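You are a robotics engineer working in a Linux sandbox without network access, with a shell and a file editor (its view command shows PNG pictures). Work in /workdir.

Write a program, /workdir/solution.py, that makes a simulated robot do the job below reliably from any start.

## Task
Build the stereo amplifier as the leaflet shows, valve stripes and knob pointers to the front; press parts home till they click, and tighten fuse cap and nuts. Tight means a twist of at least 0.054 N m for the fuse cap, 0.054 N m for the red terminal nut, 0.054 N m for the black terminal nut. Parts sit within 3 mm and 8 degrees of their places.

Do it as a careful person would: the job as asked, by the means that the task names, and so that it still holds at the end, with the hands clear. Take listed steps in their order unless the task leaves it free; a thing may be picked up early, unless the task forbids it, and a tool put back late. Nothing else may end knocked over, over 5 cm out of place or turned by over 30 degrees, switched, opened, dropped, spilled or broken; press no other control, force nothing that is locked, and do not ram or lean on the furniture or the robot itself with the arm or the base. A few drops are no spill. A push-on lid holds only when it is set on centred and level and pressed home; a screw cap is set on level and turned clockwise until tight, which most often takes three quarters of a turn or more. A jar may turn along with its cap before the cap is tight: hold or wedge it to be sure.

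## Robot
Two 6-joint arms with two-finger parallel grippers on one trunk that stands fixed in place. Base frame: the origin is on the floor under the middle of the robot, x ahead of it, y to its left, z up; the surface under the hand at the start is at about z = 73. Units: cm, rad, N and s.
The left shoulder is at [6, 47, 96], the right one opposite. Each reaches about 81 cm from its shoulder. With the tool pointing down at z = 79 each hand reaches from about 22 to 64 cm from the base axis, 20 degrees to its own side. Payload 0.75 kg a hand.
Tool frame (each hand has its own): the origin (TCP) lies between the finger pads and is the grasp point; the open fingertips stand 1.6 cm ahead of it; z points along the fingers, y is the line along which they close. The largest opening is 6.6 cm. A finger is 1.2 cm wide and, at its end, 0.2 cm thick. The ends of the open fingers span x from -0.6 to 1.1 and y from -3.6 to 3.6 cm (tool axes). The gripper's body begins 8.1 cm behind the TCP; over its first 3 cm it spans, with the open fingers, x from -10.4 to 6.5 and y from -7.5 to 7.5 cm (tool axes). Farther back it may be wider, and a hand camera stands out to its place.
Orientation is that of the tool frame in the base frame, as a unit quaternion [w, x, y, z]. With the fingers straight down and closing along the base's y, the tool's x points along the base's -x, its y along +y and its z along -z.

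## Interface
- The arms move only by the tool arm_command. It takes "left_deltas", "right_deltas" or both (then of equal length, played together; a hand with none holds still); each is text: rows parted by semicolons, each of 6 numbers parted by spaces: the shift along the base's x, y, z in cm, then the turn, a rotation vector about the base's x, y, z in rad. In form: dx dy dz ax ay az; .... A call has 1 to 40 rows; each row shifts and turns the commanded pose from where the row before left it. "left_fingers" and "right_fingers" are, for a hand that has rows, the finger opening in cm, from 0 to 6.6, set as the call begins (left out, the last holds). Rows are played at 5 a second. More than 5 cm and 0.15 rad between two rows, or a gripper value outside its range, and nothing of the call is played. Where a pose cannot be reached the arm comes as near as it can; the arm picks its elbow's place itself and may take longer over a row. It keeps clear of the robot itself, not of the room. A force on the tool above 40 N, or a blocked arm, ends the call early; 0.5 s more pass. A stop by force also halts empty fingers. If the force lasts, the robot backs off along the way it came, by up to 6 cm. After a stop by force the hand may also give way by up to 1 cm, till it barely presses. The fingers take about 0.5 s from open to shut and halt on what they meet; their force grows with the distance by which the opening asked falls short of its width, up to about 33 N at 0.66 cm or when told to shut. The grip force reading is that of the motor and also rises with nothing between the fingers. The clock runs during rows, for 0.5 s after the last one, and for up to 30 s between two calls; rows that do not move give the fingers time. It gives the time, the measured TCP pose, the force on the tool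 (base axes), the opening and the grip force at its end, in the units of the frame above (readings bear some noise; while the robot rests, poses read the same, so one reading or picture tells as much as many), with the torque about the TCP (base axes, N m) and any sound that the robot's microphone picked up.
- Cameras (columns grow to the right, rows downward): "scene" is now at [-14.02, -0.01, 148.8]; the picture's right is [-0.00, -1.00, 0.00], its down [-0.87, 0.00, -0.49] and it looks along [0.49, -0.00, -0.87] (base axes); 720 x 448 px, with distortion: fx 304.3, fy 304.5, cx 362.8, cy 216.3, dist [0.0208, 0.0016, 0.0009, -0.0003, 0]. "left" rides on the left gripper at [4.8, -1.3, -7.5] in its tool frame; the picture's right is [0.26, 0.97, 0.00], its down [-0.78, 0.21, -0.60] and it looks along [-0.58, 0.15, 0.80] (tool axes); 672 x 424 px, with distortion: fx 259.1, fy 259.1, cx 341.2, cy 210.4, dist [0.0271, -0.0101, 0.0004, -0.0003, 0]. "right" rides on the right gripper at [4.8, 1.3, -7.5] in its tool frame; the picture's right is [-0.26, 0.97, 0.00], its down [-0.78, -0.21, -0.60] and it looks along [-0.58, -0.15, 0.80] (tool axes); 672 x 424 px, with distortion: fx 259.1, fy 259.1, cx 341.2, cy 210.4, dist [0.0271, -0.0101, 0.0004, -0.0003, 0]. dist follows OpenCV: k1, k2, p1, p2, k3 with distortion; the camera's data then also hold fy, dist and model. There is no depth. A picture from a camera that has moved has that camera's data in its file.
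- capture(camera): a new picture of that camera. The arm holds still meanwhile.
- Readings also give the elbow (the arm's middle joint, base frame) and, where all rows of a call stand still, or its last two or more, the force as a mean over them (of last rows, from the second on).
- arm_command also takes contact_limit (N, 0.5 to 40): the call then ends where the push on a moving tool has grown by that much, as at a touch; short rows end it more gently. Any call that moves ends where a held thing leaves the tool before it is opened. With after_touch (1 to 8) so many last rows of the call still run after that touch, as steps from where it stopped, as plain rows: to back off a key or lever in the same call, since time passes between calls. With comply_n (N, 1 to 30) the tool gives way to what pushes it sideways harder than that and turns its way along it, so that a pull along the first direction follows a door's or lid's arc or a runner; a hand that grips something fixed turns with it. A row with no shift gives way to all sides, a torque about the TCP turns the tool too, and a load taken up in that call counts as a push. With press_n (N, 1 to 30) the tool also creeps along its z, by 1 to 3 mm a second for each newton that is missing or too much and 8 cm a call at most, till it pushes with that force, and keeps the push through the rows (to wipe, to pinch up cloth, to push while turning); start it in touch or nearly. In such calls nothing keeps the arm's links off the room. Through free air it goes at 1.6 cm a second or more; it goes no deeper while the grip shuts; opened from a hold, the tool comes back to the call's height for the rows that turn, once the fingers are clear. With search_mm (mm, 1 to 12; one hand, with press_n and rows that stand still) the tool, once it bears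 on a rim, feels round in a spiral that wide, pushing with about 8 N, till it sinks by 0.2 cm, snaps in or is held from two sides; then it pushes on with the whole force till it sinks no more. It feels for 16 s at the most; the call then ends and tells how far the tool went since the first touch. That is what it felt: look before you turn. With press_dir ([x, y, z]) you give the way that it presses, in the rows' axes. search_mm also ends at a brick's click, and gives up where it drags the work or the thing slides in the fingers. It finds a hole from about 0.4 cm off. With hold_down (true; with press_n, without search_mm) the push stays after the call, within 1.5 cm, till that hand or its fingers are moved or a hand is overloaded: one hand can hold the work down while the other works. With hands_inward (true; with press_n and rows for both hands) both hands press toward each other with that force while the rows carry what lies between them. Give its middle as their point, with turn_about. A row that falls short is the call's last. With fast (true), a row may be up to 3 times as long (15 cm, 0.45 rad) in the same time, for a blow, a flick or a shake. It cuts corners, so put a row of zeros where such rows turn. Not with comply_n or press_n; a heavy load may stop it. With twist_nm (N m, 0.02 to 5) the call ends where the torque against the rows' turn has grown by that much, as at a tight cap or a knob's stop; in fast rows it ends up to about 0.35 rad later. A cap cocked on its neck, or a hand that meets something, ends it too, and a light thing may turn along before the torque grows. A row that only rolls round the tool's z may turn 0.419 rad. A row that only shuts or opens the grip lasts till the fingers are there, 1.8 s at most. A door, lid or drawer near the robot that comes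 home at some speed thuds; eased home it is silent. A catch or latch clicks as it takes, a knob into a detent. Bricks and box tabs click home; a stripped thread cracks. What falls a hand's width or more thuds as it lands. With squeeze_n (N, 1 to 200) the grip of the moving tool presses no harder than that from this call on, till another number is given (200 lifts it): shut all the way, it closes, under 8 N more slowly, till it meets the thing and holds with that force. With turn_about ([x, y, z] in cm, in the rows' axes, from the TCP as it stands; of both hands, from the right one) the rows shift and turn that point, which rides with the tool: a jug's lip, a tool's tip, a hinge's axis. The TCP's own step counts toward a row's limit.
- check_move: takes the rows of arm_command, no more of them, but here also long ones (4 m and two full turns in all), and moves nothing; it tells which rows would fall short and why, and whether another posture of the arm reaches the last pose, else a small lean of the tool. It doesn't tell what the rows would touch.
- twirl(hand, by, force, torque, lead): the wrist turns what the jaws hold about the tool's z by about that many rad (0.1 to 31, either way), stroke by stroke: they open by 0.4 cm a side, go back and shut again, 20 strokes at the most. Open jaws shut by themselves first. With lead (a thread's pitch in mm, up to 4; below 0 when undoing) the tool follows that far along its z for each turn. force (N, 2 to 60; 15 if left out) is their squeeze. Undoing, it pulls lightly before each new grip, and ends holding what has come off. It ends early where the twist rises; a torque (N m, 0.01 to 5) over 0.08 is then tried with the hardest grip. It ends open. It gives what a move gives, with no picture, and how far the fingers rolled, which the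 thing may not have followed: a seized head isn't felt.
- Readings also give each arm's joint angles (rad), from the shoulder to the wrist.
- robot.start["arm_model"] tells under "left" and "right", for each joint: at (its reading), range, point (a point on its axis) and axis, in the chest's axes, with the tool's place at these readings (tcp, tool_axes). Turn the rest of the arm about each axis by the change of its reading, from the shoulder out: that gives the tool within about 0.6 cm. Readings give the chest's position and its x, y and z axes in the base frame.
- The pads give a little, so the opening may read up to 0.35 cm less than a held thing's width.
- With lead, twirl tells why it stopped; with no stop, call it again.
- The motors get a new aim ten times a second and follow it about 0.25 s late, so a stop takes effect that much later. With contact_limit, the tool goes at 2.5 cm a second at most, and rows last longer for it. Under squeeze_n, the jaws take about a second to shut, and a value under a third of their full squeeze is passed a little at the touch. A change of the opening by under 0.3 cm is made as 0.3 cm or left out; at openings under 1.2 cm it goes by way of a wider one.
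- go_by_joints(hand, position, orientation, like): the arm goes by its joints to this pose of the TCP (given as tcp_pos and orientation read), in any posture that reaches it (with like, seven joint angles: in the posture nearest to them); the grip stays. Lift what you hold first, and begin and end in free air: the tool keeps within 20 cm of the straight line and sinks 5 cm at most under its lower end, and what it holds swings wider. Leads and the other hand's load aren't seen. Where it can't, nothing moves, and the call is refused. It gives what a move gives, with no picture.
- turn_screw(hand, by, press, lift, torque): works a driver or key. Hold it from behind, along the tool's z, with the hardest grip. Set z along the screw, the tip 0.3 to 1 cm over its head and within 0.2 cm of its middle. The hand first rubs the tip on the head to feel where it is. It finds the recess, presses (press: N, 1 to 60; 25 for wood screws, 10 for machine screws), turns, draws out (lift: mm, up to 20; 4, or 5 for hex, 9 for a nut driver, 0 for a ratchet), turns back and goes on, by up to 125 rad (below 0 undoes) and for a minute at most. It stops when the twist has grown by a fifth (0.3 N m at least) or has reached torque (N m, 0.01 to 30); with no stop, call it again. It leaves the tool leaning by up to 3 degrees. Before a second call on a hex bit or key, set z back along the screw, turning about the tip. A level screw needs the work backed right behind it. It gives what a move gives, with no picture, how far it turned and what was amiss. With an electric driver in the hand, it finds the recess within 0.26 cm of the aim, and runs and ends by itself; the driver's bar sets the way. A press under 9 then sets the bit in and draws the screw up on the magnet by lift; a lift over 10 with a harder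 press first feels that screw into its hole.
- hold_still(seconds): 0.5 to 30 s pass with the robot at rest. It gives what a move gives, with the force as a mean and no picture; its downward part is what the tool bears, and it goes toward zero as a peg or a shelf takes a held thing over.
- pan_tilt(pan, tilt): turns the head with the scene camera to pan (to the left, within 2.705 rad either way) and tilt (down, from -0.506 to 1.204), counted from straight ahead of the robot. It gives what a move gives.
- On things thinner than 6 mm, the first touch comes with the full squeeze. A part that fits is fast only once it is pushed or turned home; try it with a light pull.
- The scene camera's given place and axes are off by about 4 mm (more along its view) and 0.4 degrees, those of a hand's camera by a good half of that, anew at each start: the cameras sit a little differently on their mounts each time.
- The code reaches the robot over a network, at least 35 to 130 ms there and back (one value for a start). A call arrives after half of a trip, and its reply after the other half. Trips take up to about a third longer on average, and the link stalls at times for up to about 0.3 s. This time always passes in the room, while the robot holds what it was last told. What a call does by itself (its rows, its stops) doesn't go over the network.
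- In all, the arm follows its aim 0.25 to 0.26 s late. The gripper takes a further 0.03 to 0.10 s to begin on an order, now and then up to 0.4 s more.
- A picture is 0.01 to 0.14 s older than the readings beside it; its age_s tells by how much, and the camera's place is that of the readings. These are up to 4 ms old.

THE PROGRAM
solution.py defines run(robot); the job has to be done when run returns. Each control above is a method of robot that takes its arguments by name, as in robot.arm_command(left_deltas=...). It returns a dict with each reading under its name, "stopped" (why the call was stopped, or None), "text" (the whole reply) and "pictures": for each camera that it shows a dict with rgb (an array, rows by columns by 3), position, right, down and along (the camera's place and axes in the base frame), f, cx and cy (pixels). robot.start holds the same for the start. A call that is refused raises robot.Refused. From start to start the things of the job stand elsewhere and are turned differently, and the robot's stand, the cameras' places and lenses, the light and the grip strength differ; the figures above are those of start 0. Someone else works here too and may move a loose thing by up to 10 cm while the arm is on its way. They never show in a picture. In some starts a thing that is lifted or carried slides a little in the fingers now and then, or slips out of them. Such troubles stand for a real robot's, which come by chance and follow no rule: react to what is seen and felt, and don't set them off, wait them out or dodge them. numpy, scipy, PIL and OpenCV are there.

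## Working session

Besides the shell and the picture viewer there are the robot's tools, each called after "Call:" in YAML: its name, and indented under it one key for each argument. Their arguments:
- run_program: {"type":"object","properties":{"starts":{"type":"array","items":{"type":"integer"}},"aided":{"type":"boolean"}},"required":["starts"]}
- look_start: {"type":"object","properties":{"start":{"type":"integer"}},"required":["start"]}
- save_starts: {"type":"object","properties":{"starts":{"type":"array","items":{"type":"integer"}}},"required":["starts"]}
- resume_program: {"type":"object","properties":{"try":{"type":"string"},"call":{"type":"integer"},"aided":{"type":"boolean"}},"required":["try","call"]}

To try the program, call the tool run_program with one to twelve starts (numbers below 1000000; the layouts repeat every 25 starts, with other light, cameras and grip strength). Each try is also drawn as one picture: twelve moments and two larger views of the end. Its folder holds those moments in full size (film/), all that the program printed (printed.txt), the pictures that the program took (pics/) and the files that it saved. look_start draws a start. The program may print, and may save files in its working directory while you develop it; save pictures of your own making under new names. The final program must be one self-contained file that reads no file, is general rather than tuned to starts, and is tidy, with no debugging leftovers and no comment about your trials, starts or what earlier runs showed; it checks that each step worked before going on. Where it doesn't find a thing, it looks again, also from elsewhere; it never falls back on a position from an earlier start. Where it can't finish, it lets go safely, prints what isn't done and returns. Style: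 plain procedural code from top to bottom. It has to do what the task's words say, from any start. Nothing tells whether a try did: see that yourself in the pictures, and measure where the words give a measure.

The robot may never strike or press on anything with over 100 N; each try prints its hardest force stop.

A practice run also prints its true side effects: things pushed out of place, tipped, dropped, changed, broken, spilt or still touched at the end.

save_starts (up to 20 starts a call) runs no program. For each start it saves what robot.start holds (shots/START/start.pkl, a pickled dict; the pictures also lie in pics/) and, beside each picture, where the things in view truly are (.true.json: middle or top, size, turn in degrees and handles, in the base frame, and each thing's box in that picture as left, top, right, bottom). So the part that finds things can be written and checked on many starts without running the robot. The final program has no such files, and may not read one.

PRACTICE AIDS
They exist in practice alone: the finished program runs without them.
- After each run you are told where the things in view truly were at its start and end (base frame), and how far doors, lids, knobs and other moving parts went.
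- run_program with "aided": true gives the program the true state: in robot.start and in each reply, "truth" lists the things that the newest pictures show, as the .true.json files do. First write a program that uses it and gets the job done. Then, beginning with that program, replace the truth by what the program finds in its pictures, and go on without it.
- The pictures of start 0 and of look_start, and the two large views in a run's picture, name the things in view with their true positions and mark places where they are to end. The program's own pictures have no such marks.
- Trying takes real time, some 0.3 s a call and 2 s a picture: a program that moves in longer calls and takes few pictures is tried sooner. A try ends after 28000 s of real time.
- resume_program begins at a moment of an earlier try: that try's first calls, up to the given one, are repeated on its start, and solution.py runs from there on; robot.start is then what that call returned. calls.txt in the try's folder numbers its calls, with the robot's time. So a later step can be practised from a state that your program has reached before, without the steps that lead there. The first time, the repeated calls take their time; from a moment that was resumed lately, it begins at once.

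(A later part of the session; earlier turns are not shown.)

```bash
cd /workdir && cat src/40_bench.py src/42_parts.py src/45_gripper.py
```

```text
# ---------------------------------------------------------------------------
# The chassis and what stands fixed around it, in the chassis' frame: the origin
# is on its top plate under the middle valve socket, and its front faces -x.
# ---------------------------------------------------------------------------

PANEL, WHITE, BLACK, HOLE = (150, 165, 155), (245, 240, 230), (62, 62, 66), (15, 12, 10)
RED, BRASS, BROWN, WOOD = (200, 65, 65), (225, 185, 70), (115, 75, 65), (235, 185, 135)
MAT, TABLE, STEEL = (105, 145, 180), (195, 198, 192), (215, 212, 210)
MAT_LEVEL, TABLE_LEVEL = -5.2, -6.2
MAT_X, MAT_Y = (-18.56, 14.15), (-43.78, 43.78)
TABLE_HEIGHT = 73.0


def chassis_model():
    solids = [box(0.8, 0, MAT_LEVEL, 0, 19.9, 33.94, PANEL, fillet=0.25, weight=0.1),
              box(6.9, 0, 0, 6.2, 6.0, 6.8, BLACK, weight=0),
              cylinder(-6.4, 0, 0, 1.05, 0.94, BLACK),
              cylinder(-6.4, 0, 1.05, 1.75, 0.57, BRASS),
              cylinder(-6.4, 0, 1.75, 1.76, 0.35, HOLE),
              cylinder(-4.2, -15, 0, 0.75, 1.0, STEEL, weight=0.5),
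              cylinder(-4.2, -15, 0.75, 0.76, 0.5, (100, 110, 100))]
    for y in (-10.5, 0, 10.5):
        solids += [cylinder(0, y, 0, 1.45, 1.69, WHITE), box(-2.15, y, 0, 0.01, 0.92, 0.43, WHITE)]
        solids += [cylinder(0.88 * np.cos(a), y + 0.88 * np.sin(a), 1.45, 1.46, 0.13, BLACK, weight=0.5)
                   for a in (np.arange(8) + 0.5) * np.pi / 4]
    for side in (-1, 1):
        solids += [cylinder(-2.6, 5.3 * side, 0.05, 0.92, 1.18, WHITE),
                   cylinder(-2.6, 5.3 * side, 0, 0.05, 1.52, WHITE, weight=0.5),
                   box(-4.55, 5.3 * side, 0, 0.01, 0.92, 0.43, WHITE),
                   cylinder(-5.93, 9.8 * side, 0.2, 1.56, 0.24, BRASS, weight=0.1),
                   cylinder(-6.0, 9.8 * side, 0, 0.15, 0.55, STEEL, weight=0),
                   cylinder(7, 7 * side, 0, 1.15, 1.79, (190, 188, 185), weight=0.3),
                   cylinder(7, 7 * side, 1.15, 1.16, 1.51, (110, 120, 110), weight=0.3),
                   box(7, 13.3 * side, 0, 1.15, 5.15, 5.15, BROWN)]
        solids += [cylinder(7, 13.3 * side + y, 1.15, 1.16, 0.36, BRASS, weight=0.5) for y in (-1.5, 1.5)]
        solids += [cylinder(x, 16.3 * side, 0, 0.05, 0.25, WHITE, weight=0.1) for x in (-8.5, 10.1)]
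    for x, colour in ((-6.4, BLACK), (-1.8, RED)):
        solids += [cylinder(x, 15, 0, 0.7, 0.89, colour), cylinder(x, 15, 0.7, 1.75, 0.23, BRASS, weight=0.5)]
    return joined(solids)


def bench_model():
    middle, depth, width = np.mean(MAT_X), np.ptp(MAT_X), np.ptp(MAT_Y)
    solids = [chassis_model(),
              box(middle, 0, MAT_LEVEL - 0.02, MAT_LEVEL, depth, width, MAT),
              box(middle, 0, TABLE_LEVEL, MAT_LEVEL - 0.02, depth, width, (170, 150, 120), weight=0),
              box(16.3, 0, TABLE_LEVEL - 3, TABLE_LEVEL, 79.6, 124, TABLE, weight=0),
              box(7.3, 31.47, MAT_LEVEL, -3.65, 5.0, 20.94, WOOD),
              box(7.3, -31.48, MAT_LEVEL, -4.04, 4.0, 21.96, WOOD)]
    solids += [box(-1.7, 37.5 * side, MAT_LEVEL, -3.9, 5.4, 5.4, WOOD, weight=0.3) for side in (-1, 1)]
    return joined(solids)


def surroundings_model():
    """What the arms keep clear of besides the bench: the wall, the leaflet, the bin and their own deck."""
    leaflet = placed(box(0.5, 22.7, 0, 31, 1.5, 44, SHINY), frame((23.6, 0, TABLE_LEVEL), rot(0.365 * Y)))
    room_around = joined([leaflet, box(0, 71.5, -30, 90, 200, 20, SHINY), box(56, 0, -30, 90, 42, 200, SHINY)])
    feet = [cylinder(*shoulder(hand)[:2], 83, 92, 9.5, SHINY) for hand in SIDE]
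    return joined([placed(room_around, WORLD["bench"]), box(-12, 0, 70, 83.1, 60, 122, SHINY)] + feet)
# ---------------------------------------------------------------------------
# The parts. A part's origin is the middle of the face that it is seated on; as
# fitted, its z points up and its stripe or pointer faces -x.
# ---------------------------------------------------------------------------

BLUE, CREAM, GREEN, IRON = (50, 80, 165), (240, 225, 190), (60, 190, 90), (85, 85, 92)


def kind(solids, radius, grip, rise, fastening="click", symmetry=24, rests=("standing", "lying")):
    """Radius and height of the grip, the rise that frees it from its seat, and its like ways round."""
    model = joined(solids)
    return {"model": model, "radius": radius, "grip": grip, "rise": rise, "fastening": fastening,
            "symmetry": symmetry, "rests": rests,
            "foot": np.min(model["centre"][:, 2] - model["half"][:, 2]),
            "top": np.max(model["centre"][:, 2] + model["half"][:, 2])}


def nut(colour):
    return kind([cylinder(0, 0, 0.3, 1.6, 0.88, colour), cylinder(0, 0, 0, 0.3, 0.62, colour),
                 cylinder(0, 0, -0.005, 1.605, 0.27, HOLE)], 0.9, 1.05, 1.05, "screw")


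KINDS = {
    "cartridge fuse": kind([cylinder(0, 0, 0, 3.2, 0.3, SHINY)], 0.3, 2.8, 1.65, "loose", rests=()),
    "pilot lamp jewel": kind([cylinder(0, 0, 0, 0.8, 0.9, SHINY), ball(0.8, 0.7, 0.6, GREEN),
                              cylinder(0, 0, -0.7, 0, 0.45, SHINY)], 0.9, 0.45, 0.7, rests=("rack",)),
    "fuse cap": kind([cylinder(0, 0, 0, 2.5, 0.98, BLACK)], 1.0, 1.6, 0.7, "screw"),
    "black terminal nut": nut(BLACK),
    "red terminal nut": nut(RED),
    "pointer knob": kind([cylinder(0, 0, 0, 2.05, 1.42, CREAM), box(-0.8, 0, 2.05, 2.06, 1.3, 0.24, BLACK)],
                         1.45, 1.3, 1.4, symmetry=1, rests=("standing",)),
    "output transformer": kind([box(0, 0, 0, 5.1, 5.2, 5.2, IRON, fillet=0.3)]
                               + [cylinder(0, y, -1.1, 0, 0.2, BRASS) for y in (-1.5, 1.5)],
                               2.6, 2.7, 1.1, symmetry=2, rests=("lying",)),
    "smoothing capacitor": kind([cylinder(0, 0, 0, 5.78, 1.5, BLUE, fillet=0.15),
                                 cylinder(0, 0, 5.78, 5.8, 1.25, WHITE)], 1.5, 4.0, 1.15),
    "small driver valve": kind([cylinder(0, 0, 0, 4.0, 1.05, SHINY), ball(4.0, 1.05, 0.95, SHINY),
                                cylinder(0, 0, -0.65, 0, 0.6, SHINY, weight=0)],
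                               1.05, 3.2, 0.65, symmetry=1, rests=("rack",)),
    "valve shield": kind([cylinder(0, 0, 0, 6.3, 1.4, SHINY)], 1.4, 4.6, 5.9),
    "output valve": kind([cylinder(0, 0, 0, 1.9, 1.5, BROWN), cylinder(0, 0, 1.9, 6.6, 1.55, SHINY),
                          ball(6.6, 1.55, 1.45, SHINY), cylinder(0, 0, -1.35, 0, 0.95, SHINY, weight=0)],
                         1.55, 5.8, 1.35, symmetry=1, rests=("rack",)),
    "rectifier valve": kind([cylinder(0, 0, 0, 1.9, 1.5, BROWN), ball(5.3, 2.0, 3.75, SHINY),
                             cylinder(0, 0, -1.35, 0, 0.95, SHINY, weight=0)],
                            2.0, 5.0, 1.35, symmetry=1, rests=("rack",)),
}

# The leaflet's steps: each part and its seat on the chassis.
STEPS = [("cartridge fuse", (-6.4, 0, 0.1)),
         ("fuse cap", (-6.4, 0, 1.05)), ("pilot lamp jewel", (-4.2, -15, 0.75)),
         ("red terminal nut", (-1.8, 15, 0.7)), ("black terminal nut", (-6.4, 15, 0.7)),
         ("pointer knob", (-6, -9.8, 0.2)), ("pointer knob", (-6, 9.8, 0.2)),
         ("output transformer", (7, -13.3, 1.15)), ("output transformer", (7, 13.3, 1.15)),
         ("smoothing capacitor", (7, -7, 0.05)), ("smoothing capacitor", (7, 7, 0.05)),
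         ("small driver valve", (-2.6, 5.3, 0.92)), ("small driver valve", (-2.6, -5.3, 0.92)),
         ("valve shield", (-2.6, 5.3, 0.05)), ("valve shield", (-2.6, -5.3, 0.05)),
         ("output valve", (0, -10.5, 1.45)), ("rectifier valve", (0, 0, 1.45)), ("output valve", (0, 10.5, 1.45))]

# The holes of the racks: where a part that stands in one has its origin.
RACK_HOLES = [("output valve", (7.3, 39, -3.65)), ("output valve", (7.3, 31.5, -3.65)),
              ("rectifier valve", (7.3, 24, -3.65)),
              ("small driver valve", (7.3, -23, -4.04)), ("small driver valve", (7.3, -29.5, -4.04)),
              ("cartridge fuse", (7.3, -35.5, MAT_LEVEL)), ("pilot lamp jewel", (7.3, -40.5, -4.04))]


def on_bench(position, turn=None):
    return WORLD["bench"] @ frame(position, turn)


def new_part(name, pose):
    return dict(KINDS[name], name=name, pose=pose, hand=None, fitted=False)


def part_pose(part):
    """Where a part is. The pose of a held part is kept in its hand's tool frame."""
    return true_tool(part["hand"]) @ part["pose"] if part["hand"] else part["pose"]


def middle_of(part, pose=None):
    return apply(part_pose(part) if pose is None else pose, Z * part["top"] / 2)


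def parts_model(*left_out):
    return joined([chosen(WORLD["fixtures"], slice(0))]
                  + [placed(part["model"], part_pose(part)) for part in WORLD["parts"]
                     if not any(part is other for other in left_out)])


def obstacles(*left_out):
    return joined([WORLD["fixtures"], WORLD["surroundings"], parts_model(*left_out)])
# ---------------------------------------------------------------------------
# The shape of a hand, in its tool frame.
# ---------------------------------------------------------------------------

FINGERTIP = np.array([0.35, 0.0, 1.55])
WIDE_OPEN = 6.6
# Sections of a finger: z, its span along x, and how far out from the tip its two faces lie.
FINGER = np.array([[1.55, -0.12, 0.8, 0.0, 0.12], [-3.3, -2.15, 1.8, 0.5, 2.3], [-4.3, -2.55, 2.65, 0.6, 2.6],
                   [-5.4, -2.9, 2.85, 0.7, 2.75], [-6.1, -2.1, 2.05, 0.75, 2.75], [-8.0, -2.1, 2.05, 0.75, 2.75]])


def hand_balls():
    """Balls that fill a shut hand, and which way each moves as it opens. Those far from the tip are padded."""
    balls = []
    for z, count in ((1.5, 3), (1.05, 3), (0.5, 2), (-0.2, 2), (-1.1, 2), (-2.2, 2), (-3.5, 3), (-5.0, 3), (-7.0, 2)):
        left, right, inner, outer = (np.interp(-z, -FINGER[:, 0], column) for column in FINGER.T[1:])
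        half = (outer - inner) / 2
        balls += [(x, side * (inner + half), z, 1.15 * half, side)
                  for x in np.linspace(left + half, right - half, count) for side in (-1, 1)]
    balls += [(x, y, -9.3, 1.8, 0) for x in (-1.6, 0.9) for y in np.linspace(-6.2, 6.2, 6)]
    balls += [(x, y, z, radius, 0) for y in (-1.4, 1.4) for x, z, radius in (
        (5.15, -8.2, 1.0), (-9.6, -10.3, 0.55), (-10.3, -11.9, 1.0), (-7.8, -11.8, 1.9))]
    balls += [(-5, 0, -12, 1.8, 0), (-1.3, 0, -12.5, 3, 0), (0, 0, -16, 4.3, 0), (0, 0, -20, 3.8, 0)]
    balls = np.array(balls)
    balls[:, 3] += 0.03 * np.linalg.norm(balls[:, :3] - FINGERTIP, axis=1)
    return balls[:, :4], np.outer(balls[:, 4], (0, 0.5, 0, 0))


SHUT_HAND, HAND_SPREAD = hand_balls()


def moved_balls(poses, balls):
    """Balls carried by a pose, or by each of several poses."""
    points = balls[:, :3] @ np.swapaxes(poses[..., :3, :3], -1, -2) + poses[..., None, :3, 3]
    return np.concatenate([points, np.broadcast_to(balls[:, 3:], points.shape[:-1] + (1,))], -1)


def clear_of_fingers(view, mount, opening):
    """Which pixels of a hand camera's picture its own fingers leave free."""
    covered = np.zeros(view["image"].shape[:2], np.uint8)
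    for side in (-1, 1):
        corners = [[(x, side * (opening / 2 + y), z + 0.1) for x in (left - 0.12, right + 0.12)
                    for y in (inner - 0.12, outer + 0.25)] for z, left, right, inner, outer in FINGER]
        local = apply(inverse(mount), corners)
        pixels = local[..., :2] / np.maximum(local[..., 2:], 0.3) * view["f"] + view["centre"]
        for k in range(len(FINGER) - 1):
            cv2.fillConvexPoly(covered, cv2.convexHull(pixels[k:k + 2].reshape(-1, 2).astype(np.int32)), 1)
    return covered == 0
```

```bash
cd /workdir && cat src/50_arms.py src/52_paths.py
```

```text
# ---------------------------------------------------------------------------
# Driving the arms. The joints trail their aims by their friction, and their
# readings are off by amounts that are estimated from pictures of the bench.
# ---------------------------------------------------------------------------

WORLD = {}
ARMS = {}
FRICTION_LAG = np.array([2.5, 18, 6.5, 2.5, 5, 2]) * 1e-3
# Joint offsets, camera mount (shift, turn) and arm base (shift, turn).
ERROR_SPREAD = np.repeat([0.015, 0.06, 0.2, 0.004, 1.5, 0.012], 3)
STILL = np.zeros(6)


def read_joints(reply, hand):
    """Joint angles, sharpened by the finer readings of the tool and the elbow."""
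    q = np.delete(np.array(reply[hand + "_joint angles"], float), 2)
    tool, points, axes = arm_chain(hand, q)
    elbow = np.cross(axes, points[2] - points) * (np.arange(6) < 2)[:, None]
    slopes = np.vstack([np.cross(axes, tool[:3, 3] - points).T, elbow.T, 10 * np.eye(6)])
    misses = np.r_[reply[hand + "_tcp_pos"] - tool[:3, 3], reply[hand + "_elbow"] - points[2], np.zeros(6)]
    return q + np.linalg.lstsq(slopes, misses, rcond=None)[0]


def note_readings(reply):
    for hand, arm in ARMS.items():
        arm.update(q=read_joints(reply, hand), opening=reply[hand + "_opening"],
                   force=np.array(reply[hand + "_force"], float))


def set_up_arms(robot):
    WORLD.clear()
    WORLD.update(robot=robot, parts=[])
    for hand in SIDE:
        q = read_joints(robot.start, hand)
        mount = inverse(tool_pose(hand, q)) @ stated_camera_pose(robot.start["pictures"][hand])
        ARMS[hand] = {"aim": q, "lag": FRICTION_LAG, "stated mount": mount,
                      "errors": np.zeros(18), "doubt": np.diag(ERROR_SPREAD ** 2), "sightings": [],
                      "load": None}
    note_readings(robot.start)


def base_error(hand):
    errors = ARMS[hand]["errors"]
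    return frame(shoulder(hand) + errors[12:15], rot(errors[15:])) @ frame(-shoulder(hand))


def true_tool(hand, q=None):
    """Where the tool truly is at the given, or else the present, joint readings."""
    arm = ARMS[hand]
    return base_error(hand) @ tool_pose(hand, (arm["q"] if q is None else q) + arm["errors"][:6])


def camera_mount(hand):
    return nudged(ARMS[hand]["stated mount"], ARMS[hand]["errors"][6:12])


def joints_for(hand, poses, margin=0.05):
    """The joint readings at which the tool truly has each pose; NaN where it is out of reach."""
    return inverse_kinematics(hand, inverse(base_error(hand)) @ poses, ARMS[hand]["errors"][:6], margin)


def command(hand, rows, fingers=None, **options):
    if fingers is not None:
        options[hand + "_fingers"] = float(np.clip(fingers, 0, WIDE_OPEN))
    text = "; ".join(" ".join("%.5f" % value for value in row) for row in rows)
    reply = WORLD["robot"].arm_command(**{hand + "_deltas": text}, **options)
    note_readings(reply)
    return reply


def play(hand, aims, pace=1.0, rest=0, **options):
    """Sends the arm's aim through the given joint angles, then lets it rest for some rows."""
    arm = ARMS[hand]
    rows, pose = [], tool_pose(hand, arm["aim"])
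    for aim in aims:
        step = difference(tool_pose(hand, aim), pose)
        count = 1 + int(max(np.linalg.norm(step[:3]) / 4, np.linalg.norm(step[3:]) / 0.135,
                            np.abs(aim - arm["aim"]).max() / 0.22) / pace)
        while True:
            poses = [pose] + [tool_pose(hand, q) for q in np.linspace(arm["aim"], aim, count + 1)[1:]]
            steps = np.array([difference(b, a) for a, b in zip(poses, poses[1:])])
            if np.all(np.linalg.norm(steps.reshape(-1, 2, 3), axis=2) < (4.8, 0.145)):
                break
            count += 1
        rows += list(steps)
        arm["aim"], pose = aim, poses[-1]
    rows += [STILL] * rest
    for first in range(0, len(rows), 40):
        reply = command(hand, rows[first:first + 40], **options)
        if reply["stopped"] or "out of reach" in reply["text"]:
            arm["aim"] = arm["q"]
            break
    return reply


def track_aim(hand, before):
    """A joint that has moved freely trails its aim by its lag; this keeps the reckoned aim true."""
    arm = ARMS[hand]
    moved, lead = arm["q"] - before, arm["aim"] - arm["q"]
    pushed = (np.abs(moved) > 0.002) & (moved * lead > 0)
    arm["aim"] = arm["q"] + np.where(pushed, np.sign(moved) * arm["lag"], lead.clip(-arm["lag"], arm["lag"]))


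def drive(hand, path, **options):
    """Moves through joint readings, with each aim set ahead by the lag that friction causes."""
    arm = ARMS[hand]
    aims, before, lead = [], arm["q"], (arm["aim"] - arm["q"]).clip(-arm["lag"], arm["lag"])
    for q in path:
        lead = np.where(np.abs(q - before) > 0.002, np.sign(q - before) * arm["lag"], lead)
        aims.append(q + lead)
        before = q
    reply = play(hand, aims, **options)
    if options.get("rest") and not reply["stopped"]:
        arm["aim"] = arm["q"] + lead
    return reply


def shift_to(hand, point, target, **options):
    """Brings a point of the tool to a place nearby. The aim is only shifted, as turns are played coarsely."""
    arm = ARMS[hand]
    tool, points, axes = arm_chain(hand, arm["aim"])
    per_shift = np.linalg.inv(np.hstack([np.cross(axes, tool[:3, 3] - points), axes]))[:3]
    truly, points, axes = arm_chain(hand, arm["q"] + arm["errors"][:6])
    slopes = np.cross(axes, apply(truly, point) - points)
    miss = target - apply(true_tool(hand), point)
    shift, before = miss, arm["q"]
    for step in (0.25, 0.1, 0.04, 0.015):
        shifts = shift + step * np.mgrid[-4:5, -4:5, -4:5].reshape(3, -1).T
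        lead = arm["aim"] - arm["q"] + shifts @ per_shift
        left = (miss - (lead - lead.clip(-arm["lag"], arm["lag"])) @ slopes) * (1, 1, 0.4)
        shift = shifts[np.argmin(np.sum(left ** 2 + 0.004 * (shifts - miss) ** 2, 1))]
    count = 1 + int(np.linalg.norm(shift) / 0.7)
    reply = command(hand, [np.r_[shift / count, 0, 0, 0]] * count + [STILL], **options)
    arm["aim"] = arm["q"] if reply["stopped"] else arm["aim"] + shift @ per_shift
    track_aim(hand, before)
    return target - apply(true_tool(hand), point)
# ---------------------------------------------------------------------------
# Paths that keep clear of the bench, the parts and the other arm.
# ---------------------------------------------------------------------------

def arm_balls(hand, q, opening):
    """Balls that fill a hand, its forearm and what it holds."""
    arm = ARMS[hand]
    tool, points, _ = arm_chain(hand, q + arm["errors"][:6])
    balls = [moved_balls(tool, SHUT_HAND + opening * HAND_SPREAD),
             np.column_stack([np.linspace(points[3], points[2], 6)[1:], np.full(5, 4.5)])]
    if arm["load"]:
        part = arm["load"]
        radius = np.linalg.norm(part["model"]["half"][0, :2]) if part["symmetry"] == 2 else part["radius"]
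        heights = np.linspace(part["foot"] + 0.6 * radius, part["top"] - 0.6 * radius, 5)
        balls.append(moved_balls(tool @ part["pose"], np.array([(0, 0, z, radius) for z in heights])))
    return moved_balls(base_error(hand), np.vstack(balls))


def arm_model(hand):
    balls = arm_balls(hand, ARMS[hand]["q"], ARMS[hand]["opening"])
    return joined([solid(BALL, b[:3], [b[3] + 0.7] * 3, SHINY, weight=0) for b in balls if b[3] > 0.4])


def all_obstacles(hand):
    return joined([obstacles(ARMS[hand]["load"]), arm_model(OTHER[hand])])


def rising(hand, q, height):
    """Joint readings that lift the tool straight up, or about the shoulder where that is out of reach."""
    path, count = [q], int(np.ceil(height / 2))
    for _ in range(count):
        pose = true_tool(hand, path[-1])
        lifted = joints_for(hand, shifted(pose, Z * height / count))
        if np.isnan(lifted[0]):
            lifted = path[-1].copy()
            lifted[1] -= height / count / np.linalg.norm(pose[:3, 3] - shoulder(hand))
        path.append(lifted)
    return path


def way_to(hand, start, goal, opening, model):
    """Joint readings that lead up, across and down to the goal with room to spare, or None."""
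    ups, downs = rising(hand, start, 16), rising(hand, goal, 16)
    own = [room(model, np.array([arm_balls(hand, q, opening) for q in path]), 2).min(1) for path in (ups, downs)]
    usable = [np.minimum.accumulate(r) > min(r[0], 0.5) - 0.15 for r in own]
    for i, j in sorted(itertools.product((0, 1, 2, 4, 6, 8), repeat=2), key=sum):
        count = 2 + int(np.abs(ups[i] - downs[j]) @ (50, 40, 30, 15, 15, 10) / 3)
        needed = min(1.2, 0.1 * count)
        if usable[0][i] and usable[1][j] and min(own[0][i], own[1][j]) > needed:
            balls = np.array([arm_balls(hand, q, opening) for q in np.linspace(ups[i], downs[j], count)])
            if room(model, balls, 2).min() > needed:
                return ups[1:i + 1] + downs[j::-1]
    return None


def home_joints(hand):
    return inverse_kinematics(hand, frame((26, 38 * SIDE[hand], 105), DOWN), 0, 0)


def travel(hand, goal, fingers=None):
    """Takes the arm to the given joint readings. Tells whether it got there."""
    arm, model = ARMS[hand], all_obstacles(hand)
    if np.isnan(goal[0]):
        return False
    opening = max(arm["opening"], fingers or 0)
    for _ in range(3):
        path = way_to(hand, arm["q"], goal, opening, model)
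        if path is None:
            legs = [way_to(hand, a, b, opening, model)
                    for a, b in ((arm["q"], home_joints(hand)), (home_joints(hand), goal))]
            if None in legs:
                return False
            path = legs[0] + legs[1]
        drive(hand, path, fingers=fingers, rest=2)
        if np.linalg.norm(difference(true_tool(hand, goal), true_tool(hand)) * np.repeat([1, 12], 3)) < 2:
            return True
    return False


def go_home(hand):
    return np.abs(ARMS[hand]["q"] - home_joints(hand)).max() < 0.1 or travel(hand, home_joints(hand))


def lift(hand, height, **options):
    return drive(hand, rising(hand, ARMS[hand]["q"], height)[1:], pace=0.25, **options)


def lower(hand, point, target, heights, tolerance):
    """Lowers a point of the tool in steps onto a place, correcting sideways at each. Gives the last miss."""
    for height in heights:
        miss = shift_to(hand, point, target + height * Z)
    for _ in range(5):
        if np.linalg.norm(miss * (1, 1, 0.5)) < tolerance:
            break
        miss = shift_to(hand, point, target + heights[-1] * Z)
    return miss
```

```bash
cd /workdir && cat src/55_locate.py src/60_plan.py
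```

```text
# ---------------------------------------------------------------------------
# Finding where a camera is from the bench's edges, and calibrating the arms.
# ---------------------------------------------------------------------------

VIEW_DOUBT = np.diag(np.repeat([0.03, 0.0008], 3) ** 2)


def hues(rgb):
    """Brightness and two colour ratios, on scales where a change of light is a shift."""
    red, green, blue = np.moveaxis(np.log(np.maximum(rgb, 0) + 12), -1, 0)
    return np.stack([0.2 * (red + green + blue), 2 * (red - blue), 2 * (2 * green - red - blue)], -1)


def pixel_grid(view, step):
    pixels = np.mgrid[4:view["size"][0]:step, 4:view["size"][1]:step].reshape(2, -1).T.astype(float)
    return pixels[in_sight(view, pixels)]


def best_likeness(view, points, colours, moves):
    """Of several rigid moves of coloured points, the one after which the picture looks most like them."""
    picture = hues(cv2.GaussianBlur(view["image"], (0, 0), 1.5))
    expected = hues(colours)
    scores = []
    for move in moves:
        pixels = project(view, apply(move, points))
        shown = in_sight(view, pixels)
        if shown.mean() < 0.3:
            scores.append(-1)
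            continue
        a, b = sample(picture, pixels[shown]), expected[shown]
        a, b = a - a.mean(0), b - b.mean(0)
        scores.append(np.sum(a * b) / np.sqrt(np.sum(a * a) * np.sum(b * b) + 1e-9))
    return moves[int(np.argmax(scores))]


def roughly_align(view, model, pivot):
    """Turns a view about a pivot until its colours agree with the model."""
    eye, ways = view["pose"][:3, 3], unit(rays(view, pixel_grid(view, 9)))
    first, depth, normal = cast(model, eye, ways)
    colours = shaded(model, first, normal)
    known = (colours[:, 0] >= 0) & (depth < 45)
    points, move = (eye + ways * depth[:, None])[known], np.eye(4)
    for step, count in ((0.045, 4), (0.015, 2)):
        turns = np.array(list(itertools.product(range(-count, count + 1), repeat=3))) * step
        move = best_likeness(view, points, colours[known],
                             [frame(pivot, rot(turn)) @ frame(-pivot) @ move for turn in turns])
    view["pose"] = inverse(move) @ view["pose"]


def align(view, model, others, spans, doubt):
    """Moves a view until the model's edges lie on the picture's. Gives what the picture told."""
    guess, firmness = view["pose"], np.linalg.inv(doubt)
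    for span in spans:
        expected = outline(view, model, others, 6 if span > 3 else 4)
        edges = find_edges(view, expected, span)
        for share in (0.7, 0.5, 0.3, 0.25):
            miss, slope = edge_errors(view, edges)
            slopes = -np.hstack([slope, np.cross(edges["point"] - view["pose"][:3, 3], slope)])
            weight = edges["weight"] * trust(miss, share * span + 0.3) * 2 / span
            told = {"pose": view["pose"], "firmness": slopes.T @ (slopes * weight[:, None]),
                    "pull": slopes.T @ (weight * miss)}
            view["pose"] = nudged(view["pose"], np.linalg.solve(
                told["firmness"] + firmness, told["pull"] - firmness @ difference(view["pose"], guess)))
    told["match"] = np.sum(edges["weight"] * trust(miss, 1.0)) / (expected["weight"].sum() + 10)
    return told


def camera_slopes(hand, q):
    """A hand camera's pose, and how it changes with each of the arm's errors."""
    base = base_error(hand)
    tool, points, axes = arm_chain(hand, q + ARMS[hand]["errors"][:6])
    camera = base @ tool @ camera_mount(hand)
    eye, turn, none = camera[:3, 3], tool[:3, :3], np.zeros((3, 3))
    shifts = [np.cross(axes, eye - apply(base, points)).T, turn, none, np.eye(3),
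              np.cross(np.eye(3), eye - shoulder(hand)).T]
    return camera, np.block([shifts, [axes.T, none, turn, none, np.eye(3)]])


def estimate_errors(hand):
    """Fits the arm's errors to all the camera poses that pictures of the bench have told."""
    arm = ARMS[hand]
    for _ in range(3 if len(arm["sightings"]) < 12 else 1):
        firmness = np.diag(ERROR_SPREAD ** -2)
        pull = -firmness @ arm["errors"]
        for told in arm["sightings"]:
            camera, slopes = camera_slopes(hand, told["q"])
            soften = slopes.T @ np.linalg.inv(np.eye(6) + told["firmness"] @ VIEW_DOUBT)
            firmness += soften @ told["firmness"] @ slopes
            pull += soften @ (told["pull"] + told["firmness"] @ difference(told["pose"], camera))
        arm["doubt"] = np.linalg.inv(firmness)
        arm["errors"] = arm["errors"] + arm["doubt"] @ pull


def take_view(hand):
    """A picture from a hand, placed by the bench's edges; it also refines the arm's calibration."""
    arm = ARMS[hand]
    view = make_view(WORLD["robot"].capture(camera=hand)["pictures"][hand])
    guess, slopes = camera_slopes(hand, arm["q"])
    doubt = slopes @ arm["doubt"] @ slopes.T + VIEW_DOUBT
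    blur = view["f"][0] * math.sqrt(np.trace(doubt[3:, 3:]) + np.trace(doubt[:3, :3]) / 400)
    view.update(pose=guess, hand=hand, q=arm["q"])
    view["free"] = clear_of_fingers(view, camera_mount(hand), arm["opening"])
    if blur > 15:
        roughly_align(view, WORLD["fixtures"], true_tool(hand)[:3, 3])
    spans = [span for span in (14, 9, 6, 4) if span < 3 * blur] + [2.5]
    told = align(view, WORLD["fixtures"], parts_model(), spans, doubt * (4 if blur > 2 else 1))
    view["match"] = told["match"]
    if told["match"] > 0.45:
        arm["sightings"].append(dict(told, q=arm["q"]))
        estimate_errors(hand)
    else:
        view["pose"] = guess
    return view


def find_bench():
    """Finds the chassis, and with it the mat and the racks, with the head's camera."""
    model = bench_model()
    eye = np.array([-40.0, 0, 70])
    ways = unit(np.mgrid[-17:18:1.2, -48:48:1.2, MAT_LEVEL:0:10].reshape(3, -1).T - eye)
    first, depth, normal = cast(model, eye, ways)
    points, colours = eye + ways * depth[:, None], shaded(model, first, normal)
    for pan, tilt in ((0, 0.9), (0.3, 0.8), (-0.3, 0.8)):
        WORLD["robot"].pan_tilt(pan=pan, tilt=tilt)
        view = make_view(WORLD["robot"].capture(camera="scene")["pictures"]["scene"])
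        bench = frame((46, 0, TABLE_HEIGHT - TABLE_LEVEL))
        for step, count in ((2.5, 9), (1.0, 2), (0.4, 2)):
            span = range(-count, count + 1)
            moves = [nudged(bench, step * np.array([i, j, 0, 0, 0, 0.03 * k]))
                     for i in span for j in span for k in range(-2, 3)]
            bench = best_likeness(view, points, colours, moves)
        stated = view["pose"]
        told = align(view, placed(model, bench), None, (4, 3, 2), np.diag(np.repeat([1.0, 0.01], 3) ** 2))
        if told["match"] > 0.3:
            bench = stated @ inverse(view["pose"]) @ bench
            WORLD["bench"] = frame((*bench[:2, 3], TABLE_HEIGHT - TABLE_LEVEL), rot(rotvec(bench) * Z))
            WORLD["fixtures"] = placed(model, WORLD["bench"])
            WORLD["surroundings"] = surroundings_model()
            return True
    return False
# ---------------------------------------------------------------------------
# Choosing grasps. A part that no hand can take straight to its seat is set down
# on the way, turned or within the other hand's reach, and taken anew.
# ---------------------------------------------------------------------------

PITCHES = np.radians([0, 180] + [side * angle for side in (1, -1)
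                                 for angle in (15, 25, 35, 45, 53, 60, 68, 90, 115, 127, 135, 150)])
SPINS = np.radians(np.arange(0, 360, 15))
FINGER_GAP = 0.55
TRANSFER_COST = 3.0


def pinch_point(part):
    """The point of the tool at which it pinches a part."""
    return FINGERTIP - Z * min(0.1 + 0.3 * part["radius"], 0.7)


def grasps(part):
    """Poses of the tool in the part's frame, by pitch (camera up if positive) and spin."""
    return np.array([[frame(part["grip"] * Z, rot(spin * Z) @ rot(pitch * Y) @ DOWN) for spin in SPINS]
                     for pitch in PITCHES]) @ frame(-pinch_point(part))


def posture_cost(q):
    cost = 2.0 * np.exp(-np.minimum(q - JOINT_LOW, JOINT_HIGH - q) / 0.22).sum(-1)
    return np.nan_to_num(cost + 0.03 * np.abs(q[..., 5]) + 0.1 * np.abs(q[..., 3]), nan=np.inf)


def grasp_costs(part, tools, model, rise=2.0, roll=0.05):
    """For each hand and grasp, how awkward it is; infinite if it is out of reach or the hand has no room."""
    costs = np.full((2,) + tools.shape[:2], np.inf, np.float32)
    worth = (np.abs(tools[..., 2, 1]) < roll) & (tools[..., 2, 2] < -0.3)
    if part["symmetry"] == 2:
        worth &= np.arange(len(SPINS)) % 6 == 0
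    for k, hand in enumerate(SIDE):
        low, high = (joints_for(hand, frame(z * Z) @ tools[worth], 0.1) for z in (0, rise))
        costs[k][worth] = (posture_cost(low) + posture_cost(high)) / 2
    worth &= np.isfinite(costs).any(0)
    tools = tools[worth]
    balls = SHUT_HAND + 2 * (part["radius"] + FINGER_GAP) * HAND_SPREAD
    spare = room(model, moved_balls(tools, balls), 1.0).min(-1, initial=1.0)
    costs[:, worth] += (np.where(spare > -0.05, 3 * np.exp(-spare.clip(-0.1) / 0.2), np.inf)
                        + 1.5 * (1 + tools[:, 2, 2]) + 8 * tools[:, 2, 1] ** 2)
    return costs


def ways_round(pose, costs, count):
    """A place's poses and grasp costs for so many equal turns of the part about its axis."""
    return [(pose @ turned(SPINS[k], Z), np.roll(costs, -k, 2)) for k in range(0, len(SPINS), len(SPINS) // count)]


def free_spots(part, model):
    """Well spread places on the mat, in the bench's frame, where there is room for a part."""
    edge = 1.5 + part["top"] / 2
    spots = np.mgrid[MAT_X[0] + edge:4, MAT_Y[0] + edge:MAT_Y[1] - edge].reshape(2, -1).T
    points = apply(WORLD["bench"], np.column_stack([spots, np.full(len(spots), MAT_LEVEL + 0.8)]))
    upright = chosen(model, model["centre"][:, 2] > TABLE_HEIGHT + 1.05)
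    spare = room(upright, np.column_stack([points, np.full(len(points), part["radius"])]), 6)
    spare -= 0.005 * np.abs(points[:, 1])
    found = []
    while spare.max() > 0.8 and len(found) < 16:
        found.append(spots[np.argmax(spare)])
        spare[np.linalg.norm(spots - found[-1], axis=1) < 5.5] = 0
    return found


def resting_places(part, model):
    places = []
    for x, y in free_spots(part, model):
        if "standing" in part["rests"]:
            places.append(on_bench((x, y, MAT_LEVEL)))
        if "lying" in part["rests"]:
            places += [on_bench((x, y, MAT_LEVEL + part["radius"]), rot(yaw * Z) @ rot(np.pi / 2 * Y))
                       @ frame(-part["top"] / 2 * Z) for yaw in SPINS[::2]]
    upright = chosen(model, model["centre"][:, 2] > TABLE_HEIGHT + 1.05)
    body = np.array([(0, side * part["radius"], z, 0.5) for side in (-1, 0, 1)
                     for z in np.linspace(part["foot"], part["top"], 5)])
    places = [pose for pose in places if room(upright, moved_balls(pose, body), 1).min() > 0]
    holes = [on_bench(hole) for name, hole in RACK_HOLES if name == part["name"] and "rack" in part["rests"]]
    return places + [pose for pose in holes if room(parts_model(part), np.r_[pose[:3, 3] + Z, 1][None], 1) > 0]


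def plan_transfer(part, seat):
    """The first move on the best way to a seat: its hand, grasp and where it puts the part. None if there is none."""
    model, table = obstacles(part), grasps(part)
    here = grasp_costs(part, part["pose"] @ table, model, roll=0.55)
    at_seat = grasp_costs(part, seat @ table, model, part["rise"] + 1.5)
    if part["fastening"] == "screw":
        at_seat = np.mean([np.roll(at_seat, k, 2) for k in range(5)], 0)
    options = [(pose, costs, True) for pose, costs in ways_round(seat, at_seat, part["symmetry"])]
    onward = np.min([costs for _, costs, _ in options], 0)
    if (here + onward).min() > 1.5 + TRANSFER_COST:
        rests = [way for pose in resting_places(part, model) for way in ways_round(
            pose, grasp_costs(part, pose @ table, model) + 0.3 * (1 - pose[2, 2]), 4 if part["symmetry"] == 2 else 24)]
        for _ in range(2):
            remaining = [TRANSFER_COST + (costs + onward).min() for _, costs in rests]
            for (_, costs), extra in zip(rests, remaining):
                onward = np.minimum(onward, costs + extra)
        options += [(pose, costs + extra, False) for (pose, costs), extra in zip(rests, remaining)]
    place, costs, last = min(options, key=lambda option: (here + option[1]).min())
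    k, pitch, spin = np.unravel_index(np.argmin(here + costs), here.shape)
    cost = (here + costs).min()
    if np.isinf(cost):
        return None
    return {"hand": list(SIDE)[k], "grasp": table[pitch, spin], "place": place, "last": last, "cost": cost}
```

```bash
cd /workdir && cat dev/L.py dev/x.py dev/t.py dev/e.py dev/plant.py solution.py; cat /tmp/a.py /tmp/b.py; cat mont.py; ls runs shots
```

```text
import glob,pickle,sys,os,time
for _f in sorted(glob.glob('/workdir/src/[0-8]*.py')): exec(compile(open(_f).read(),_f,'exec'))
np.set_printoptions(precision=3,suppress=True,linewidth=170)
def rpose(r,h):
    q=r[h+'_orientation']
    return frame(r[h+'_tcp_pos'],Rotation.from_quat([q[1],q[2],q[3],q[0]]).as_matrix())
def rq(r,h): return np.delete(r[h+'_joint angles'],2)
def cpose(c):
    u,_,v=np.linalg.svd(np.column_stack([c['right'],c['down'],c['along']])); return frame(c['position'],u@v)
def grid(im,x0,y0,sc,step=50):
    im=cv2.resize(im,None,fx=sc,fy=sc,interpolation=cv2.INTER_CUBIC)
    for x in range(0,800,step):
        u=int((x-x0+.5)*sc); cv2.line(im,(u,0),(u,8),(0,255,255),1); cv2.putText(im,str(x),(u+2,18),0,.4,(0,255,255))
        for y in range(0,500,step): cv2.drawMarker(im,(u,int((y-y0+.5)*sc)),(0,255,255),0,4)
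    for y in range(0,500,step):
        v=int((y-y0+.5)*sc); cv2.putText(im,str(y),(2,v+4),0,.4,(0,255,255))
    return im
def fq(r,h):
    q0=rq(r,h);q=q0.copy()
    T,P,A=arm_chain(h,q);J=np.c_[np.cross(A,T[:3,3]-P),A].T;Je=(np.cross(A,P[2]-P)*(np.arange(6)<2)[:,None]).T
    w=1/np.repeat([.004,.0006,.0005,.0005,.004],3)
    b=np.r_[difference(rpose(r,h),T),np.zeros(6),r[h+'_elbow']-P[2]];M=np.vstack([J,np.eye(6),Je])
    d=np.linalg.lstsq(M*w[:,None],b*w,rcond=None)[0]
    return q+d
exec(open('/workdir/dev/old.py').read())
def readlog(d):
    d=glob.glob(f'/workdir/runs/{d}')[0];out=[]
    with open(d+'/log.pkl','rb') as f:
        while True:
            try: out.append(pickle.load(f))
            except Exception: return out
def pic(e):
    p=list(e[3]['pictures'].values())[0];return dict(p,rgb=cv2.imdecode(p['rgb'],1))
def tri(pairs):
    A=np.zeros((3,3));b=np.zeros(3)
    for v,p in pairs:
        d=unit(rays(v,p));M=np.eye(3)-np.outer(d,d);A+=M;b+=M@v['pose'][:3,3]
    return np.linalg.solve(A,b)
def draw(v,points,sc=2,col=(255,0,255),im=None):
    if im is None: im=cv2.resize(v['image'].clip(0,255).astype('uint8')[:,:,::-1],None,fx=sc,fy=sc,interpolation=cv2.INTER_CUBIC)
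    for p in project(v,points): cv2.circle(im,tuple(((p+.5)*sc*16-8).astype(int)),12,col,-1,cv2.LINE_AA,4)
    return im
def montage(ims,cols,out='/tmp/m.png'):
    H=max(i.shape[0] for i in ims);W=max(i.shape[1] for i in ims)
    ims=[cv2.copyMakeBorder(np.ascontiguousarray(i),0,H-i.shape[0],0,W-i.shape[1],0) for i in ims]
    cols=min(cols,len(ims))
    while len(ims)%cols: ims.append(ims[0]*0)
    cv2.imwrite(out,np.vstack([np.hstack(ims[i:i+cols]) for i in range(0,len(ims),cols)]))
import os
os.environ['OMP_NUM_THREADS']='1';os.environ['OPENBLAS_NUM_THREADS']='1'
import L
from L import *
cv2.setNumThreads(1)
DOWN=np.diag([-1.,1,-1])
def rv(*a): return rot(np.radians(a))
class Rec:
    """records every call; pictures are kept as PNG bytes"""
    def __init__(s,robot):
        s.robot=robot; s.start=robot.start; s.Refused=robot.Refused; s.n=0; s.f=open('log.pkl','wb'); s.put('start',{},robot.start); s.truth=robot.start.get('truth')
    def put(s,name,k,r):
        r=dict(r); r['pictures']={c:dict(p,rgb=cv2.imencode('.png',p['rgb'],[16,1])[1]) for c,p in r.get('pictures',{}).items()}
        pickle.dump((s.n,name,k,r),s.f); s.f.flush()
    def note(s,name,data): pickle.dump((s.n,name,data,{}),s.f); s.f.flush()
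    def __getattr__(s,name):
        def f(**k):
            r=getattr(s.robot,name)(**k); s.n+=1; s.put(name,k,r); s.last=r
            if r.get('truth'): s.truth=r['truth']
            x=[l for l in r['text'].split('\n') if not l.startswith(('left_','right_','t:','chest','head','left joints','right joints','taken','stops so far'))]
            if x: print(f'   [{s.n}]',x)
            return r
        return f
"""worlds from the truth files"""
from L import *
import json
def stand(s):
    t=truth_of(s);f=[x for x in t if x['name']=='cartridge fuse'][0]['centre'];return np.array([f[0]-7.3,f[1]+35.5,79.2])
def truth_of(s):
    t={}
    for f in glob.glob(f'/workdir/shots/{s}/pics/*.true.json'):
        for x in json.load(open(f))['things']: t[(x['name'],tuple(x['centre']))]=x
    return list(t.values())
def true_pose(x,flip=0):
    k=KINDS[x['name']];R=rot(np.radians(x['yaw']+90)*Z)
    if x['tilt']>5: R=rot(np.radians(x['yaw']+90+180*flip)*Z)@rot(np.radians(x['tilt'] if x['name']!='output transformer' or x['tilt']<40 else 90)*Y)
    return frame(x['centre'],R)@frame(-Z*(k['top']+k['foot'])/2)
def set_bench(c):
    WORLD['bench']=frame(c);WORLD['fixtures']=placed(bench_model(),WORLD['bench']);WORLD['surroundings']=surroundings_model()
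def world(s,flip=0):
    import types
    set_up_arms(types.SimpleNamespace(start=pickle.load(open(f'/workdir/shots/{s}/start.pkl','rb'))))
    set_bench(stand(s));WORLD['parts']=[new_part(x['name'],true_pose(x,flip)) for x in truth_of(s)]
def pitch_of(g): return np.degrees(np.arctan2(g[2,0],-g[2,2]))
if __name__=='__main__':
  for s in map(int,sys.argv[1:]):
    world(s,s%2);o=[];t=time.time()
    for name,seat in STEPS:
        c=[(plan_transfer(p,on_bench(seat)),p) for p in WORLD['parts'] if p['name']==name and not p['fitted']]
        if not c: continue
        pl,p=min(c,key=lambda a:a[0]['cost'] if a[0] else 1e9);w=name.split()[-1][:5]+(':%.0f'%pl['cost'] if pl else ':NONE')
        for i in range(5):
            if not pl: break
            w+=' %s%.0f'%(pl['hand'][0].upper(),pitch_of(pl['grasp']));p['pose']=pl['place']
            if pl['last']: break
            pl=plan_transfer(p,on_bench(seat))
        p.update(pose=on_bench(seat),fitted=True);o.append(w)
    print(s,stand(s)[0],'%.0fs'%(time.time()-t),' | '.join(o))
from x import *
from t import *
def start_no(): return int(os.getcwd().split('start')[-1].split('_')[0])
def calibrate():
    c=WORLD['bench'][:3,3]
    for h in SIDE: drive(h,[home_joints(h)])
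    for h,sg in SIDE.items():
        for p,yaw,tilt in (((-3,10,15),-40,0),((-3,8,12),-80,-15),((-6,12,12),-130,0),((-3,14,11),-50,-30),((-6,8,14),-50,-55),((-5,10,12),120,45),((0,30,15),90,0),((-3,34,13),10,10),((-8,30,12),-100,0)):
            if travel(h,joints_for(h,frame(c+np.multiply(p,[1,sg,1]),rv(0,0,yaw*sg)@rv(0,tilt,0)@DOWN))): take_view(h)
        go_home(h)
def pick(part,h,grasp,sq=200):
    tool=part['pose']@grasp;P=pinch_point(part)
    if not travel(h,joints_for(h,shifted(tool,2.5*Z)),2*(part['radius']+FINGER_GAP)): print('no way');return False
    m=lower(h,P,apply(tool,P),(1.2,.4,0),.07)
    r=command(h,[STILL]*5,fingers=0,squeeze_n=sq)
    print('pick',part['name'],h,'%.0f'%pitch_of(grasp),m.round(2),difference(tool,true_tool(h))[3:],r[h+'_opening'],r[h+'_grasp_force'])
    part.update(pose=inverse(true_tool(h))@part['pose'],hand=h);ARMS[h]['load']=part
    part['pose'][1,3]-=apply(part['pose'],Z*part['grip'])[1]
    lift(h,4);return True
def watch(h,point):
    best=None;model=all_obstacles(h)
    for d in (13,16,20,25):
      for el in (15,25,35):
        for az in range(0,360,15):
          for roll in (0,180):
            R=rv(0,0,az)@rv(0,90-el,0)@DOWN@rv(0,0,roll)@rv(0,15,0)
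            T=frame(point,R)@frame(-(np.array([4.8,-1.3*SIDE[h],-7.5])+d*unit(np.array([-.26,.1*SIDE[h],.96]))))
            q=joints_for(h,T,.1);c=posture_cost(q)*.5+d/4+el/20+.1*np.abs(q-ARMS[h]['q']).max()
            if np.isfinite(c) and (best is None or c<best[0]) and room(model,arm_balls(h,q,6.6),3).min()>2: best=(c,q)
    return best and travel(h,best[1],6.6)
def say(tag,h,part,seat):
    R=WORLD['robot'];r=R.last;d=difference(part_pose(part),seat)
    print(' ',R.n,tag,(d[:3]*10).round(1),np.degrees(d[3:]).round(1),r[h+'_force'],r[h+'_torque'],r[h+'_opening'])
def look(h,part):
    R=WORLD['robot'];v=take_view(h);R.note('view',dict(pose=v['pose'],part=part_pose(part),name=part['name'],hand=h))
    t=min(R.truth,key=lambda x:np.linalg.norm(x['centre']-middle_of(part)));print('  view',R.n,h,'%.2f'%v['match'],t['name'],(t['centre']-WORLD['bench'][:3,3]).round(2),t['yaw'],t['tilt'],t['foot_top_z'])
from L import *
from scipy.optimize import least_squares
def gravity(h,q):
    T,P,A=arm_chain(h,q);z=T[:3,2];up=P[2]-P[0];fo=P[3]-P[2]
    M=[(.8,P[0]+.65*up,1),(.79,P[2]+.36*fo,2),(.32,P[2]+.79*fo,2),(1.12,P[3]+8.6*z,4)]
    return np.array([sum(m*np.cross(c-P[j],-Z)@A[j]*.0981 for m,c,k in M if k>=j) for j in range(6)])
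def data(run,h):
    log=readlog(run);T=rpose(log[0][3],h);Ts=[T];idx=[];Q=[];ok=[];ns=[]
    for e in log[1:]:
        if e[1]=='arm_command' and h+'_deltas' in e[2]:
            if e[3]['stopped'] or 'press_n' in e[2] or 'out of reach' in e[3]['text']: break
            for r in e[2][h+'_deltas'].split(';'): r=np.array(r.split(),float);T=nudged(T,r);Ts.append(T)
            idx.append(len(Ts)-1);Q.append(fq(e[3],h));ok.append(np.abs(r).max()<.15 and abs(e[3][h+'_force'][2])<6);ns.append(e[0])
    return np.array(Ts),np.array(idx),np.array(Q),np.array(ok),ns
def sim(h,Ts,G,p):
    T=Ts.copy();T[:,:3,3]+=p[:3];T[:,:3,:3]=T[:,:3,:3]@rot(p[3:6]*1e-2)
    A=inverse_kinematics(h,T,0,-1)+G*np.r_[0,p[6:10],0]*1e-3
    W=(p[10:16]+np.abs(G)*np.r_[0,p[16:20],0])*1e-3
    q=A[0];out=[]
    for a,w in zip(A,W): q=np.minimum(np.maximum(q,a-w),a+w);out.append(q)
    return np.array(out)
if __name__=='__main__':
  for run in sys.argv[1:]:
    for h in SIDE:
        Ts,idx,Q,ok,ns=data(run,h)
        if ok.sum()<20: continue
        G=np.array([gravity(h,q) for q in inverse_kinematics(h,Ts,0,-1)])
        p0=np.r_[np.zeros(10),3,10,5,2,3,2,1,1,1,1]
        r=least_squares(lambda p:np.r_[((sim(h,Ts,G,p)[idx]-Q)[ok]*1e3).ravel(),(p-p0)*.3],p0,loss='soft_l1',f_scale=3,diff_step=None,max_nfev=25)
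        p=r.x;e=(sim(h,Ts,G,p)[idx]-Q)[ok]*1e3
        print(run,h,ok.sum(),'off',p[:6].round(2),'sag',p[6:10].round(1),'w0',p[10:16].round(1),'k',p[16:].round(1),'\n   rms',e.std(0).round(1),'G',np.percentile(G[:,1:5],[10,90],axis=0).T.round(1).tolist())
import sys; sys.path.insert(0,'/workdir/dev')
from e import *
def run(robot):
    sys.stdout=open('out.txt','w',1)
    R=Rec(robot); set_up_arms(R); s=start_no(); set_bench(stand(s))
    WORLD['parts']=[new_part(x['name'],true_pose(x)) for x in truth_of(s)]
    calibrate()
    for k in (0,5,6,10,11,15,16,17):
        name,seat=STEPS[k];seat=on_bench(seat)
        c=[(plan_transfer(p,seat),p) for p in WORLD['parts'] if p['name']==name and not p['fitted'] and p['pose'][2,2]>.9]
        c=[a for a in c if a[0] and a[0]['last']]
        if not c: continue
        pl,part=min(c,key=lambda a:a[0]['cost']);h=pl['hand'];seat=pl['place']
        if not pick(part,h,pl['grasp']): continue
        travel(h,joints_for(h,shifted(seat@inverse(part['pose']),Z*(part['rise']+2.5))))
        watch(OTHER[h],seat[:3,3]+Z*2.5)
        P=apply(part['pose'],Z*part['foot']);G=seat[:3,3]+Z*(part['foot']+part['rise'])
        lower(h,P,G,(1.5,.8,.4),.05);say('over',h,part,seat);look(h,part);look(OTHER[h],part)
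        if s in (5,12):
            for i in range(16):
                r=command(h,[np.r_[0,0,-.4,0,0,0],STILL,STILL]);say('down',h,part,seat)
                if 'click' in r['text'] or r['stopped'] or r[h+'_force'][2]>(6 if k==0 else 28): break
        else:
            for f in (4,10,18,28):
                r=command(h,[STILL]*12,press_n=f,press_dir=[0,0,-1]);say('press%d'%f,h,part,seat)
                if 'click' in r['text'] or r['stopped'] or k==0: break
        look(OTHER[h],part)
        part.update(pose=part_pose(part),hand=None,fitted=True);ARMS[h]['load']=None
        T=true_tool(h)
        if s in (5,12):
            for i in range(8):
                if r[h+'_force'][2]<4: break
                r=command(h,[np.r_[0,0,.4,0,0,0],STILL,STILL])
        command(h,[STILL]*4,fingers=2*(part['radius']+FINGER_GAP));print('  jump',difference(true_tool(h),T)[:3]*10)
        ARMS[h]['aim']=ARMS[h]['q'];lift(h,5,rest=1);look(OTHER[h],part)
        go_home(OTHER[h]);go_home(h)
import sys; sys.path.insert(0,'/workdir/dev')
from L import *
log=readlog(sys.argv[1]);ims=[];want=list(map(int,sys.argv[2:]))
for a,e in zip(log,log[1:]):
    if e[1]=='view' and (e[0] in want or not want):
        v=make_view(pic(a));v['pose']=e[2]['pose'];k=KINDS[e[2]['name']]
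        c=apply(e[2]['part'],Z*k['top']*.35);u=project(v,c);r=int(259*(k['top']*.55+1.5)/np.linalg.norm(c-v['pose'][:3,3]))
        sc=350/(2*r);im=draw(v,outline(v,placed(k['model'],e[2]['part']))['point'],sc)
        im=cv2.getRectSubPix(im,(350,350),tuple(u*sc))[::-1,::-1].copy();cv2.putText(im,str(e[0]),(2,12),0,.4,(0,255,255));ims.append(im)
montage(ims,4)
import sys; sys.path.insert(0,'/workdir/dev')
from L import *
log=readlog(sys.argv[1]);h=sys.argv[2];a,b=map(int,sys.argv[3:5])
T=rpose(log[0][3],h);qp=fq(log[0][3],h)
for e in log[1:]:
    if e[1]=='arm_command' and h+'_deltas' in e[2]:
        rows=e[2][h+'_deltas'].split(';')
        for r in rows: T=nudged(T,np.array(r.split(),float))
        q=fq(e[3],h);A=inverse_kinematics(h,T,0,-1)
        if a<=e[0]<=b: print('%3d %2d'%(e[0],len(rows)),' '.join('%5.0f'%x for x in (q-qp)*1e3),'|',' '.join('%4.0f'%x for x in (A-q)*1e3),'|',' '.join('%4.0f'%x for x in difference(T,tool_pose(h,q))*np.repeat([10,1e3],3)),'|',' '.join('%3.0f'%x for x in e[3][h+'_force']))
        qp=q
#!/usr/bin/env python3
"""mont.py [-r] [-c cols] [-s scale] [-k x0,y0,x1,y1] files -> /tmp/m.png"""
import sys,cv2,numpy as np,os
a=sys.argv[1:];rot=False;cols=2;sc=1;crop=None;out='/tmp/m.png'
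while a and a[0].startswith('-'):
    o=a.pop(0)
    if o=='-r':rot=True
    if o=='-c':cols=int(a.pop(0))
    if o=='-s':sc=float(a.pop(0))
    if o=='-o':out=a.pop(0)
    if o=='-k':crop=[int(x) for x in a.pop(0).split(',')]
ims=[]
for f in a:
    im=cv2.imread(f)
    if crop: im=im[crop[1]:crop[3],crop[0]:crop[2]]
    if rot: im=im[::-1,::-1]
    im=cv2.resize(im,None,fx=sc,fy=sc,interpolation=cv2.INTER_CUBIC if sc>=1 else cv2.INTER_AREA)
    cv2.putText(im,os.path.basename(f)[:-4],(2,12),0,.4,(0,255,255),1);ims.append(im)
H=max(i.shape[0] for i in ims);W=max(i.shape[1] for i in ims)
ims=[cv2.copyMakeBorder(i,0,H-i.shape[0],0,W-i.shape[1],0) for i in ims]
cols=min(cols,len(ims))
while len(ims)%cols: ims.append(ims[0]*0)
cv2.imwrite(out,np.vstack([np.hstack(ims[i:i+cols]) for i in range(0,len(ims),cols)]))
runs:
002_start1
003_start0
004_start1
004_start2
004_start3
005_start0
005_start12
005_start4
006_start4
007_start12
007_start4
008_start0
008_start4
009_start12
009_start18
009_start5
009_start9

shots:
0
1
10
11
12
13
14
15
16
17
18
19
2
3
4
5
6
7
8
9
```

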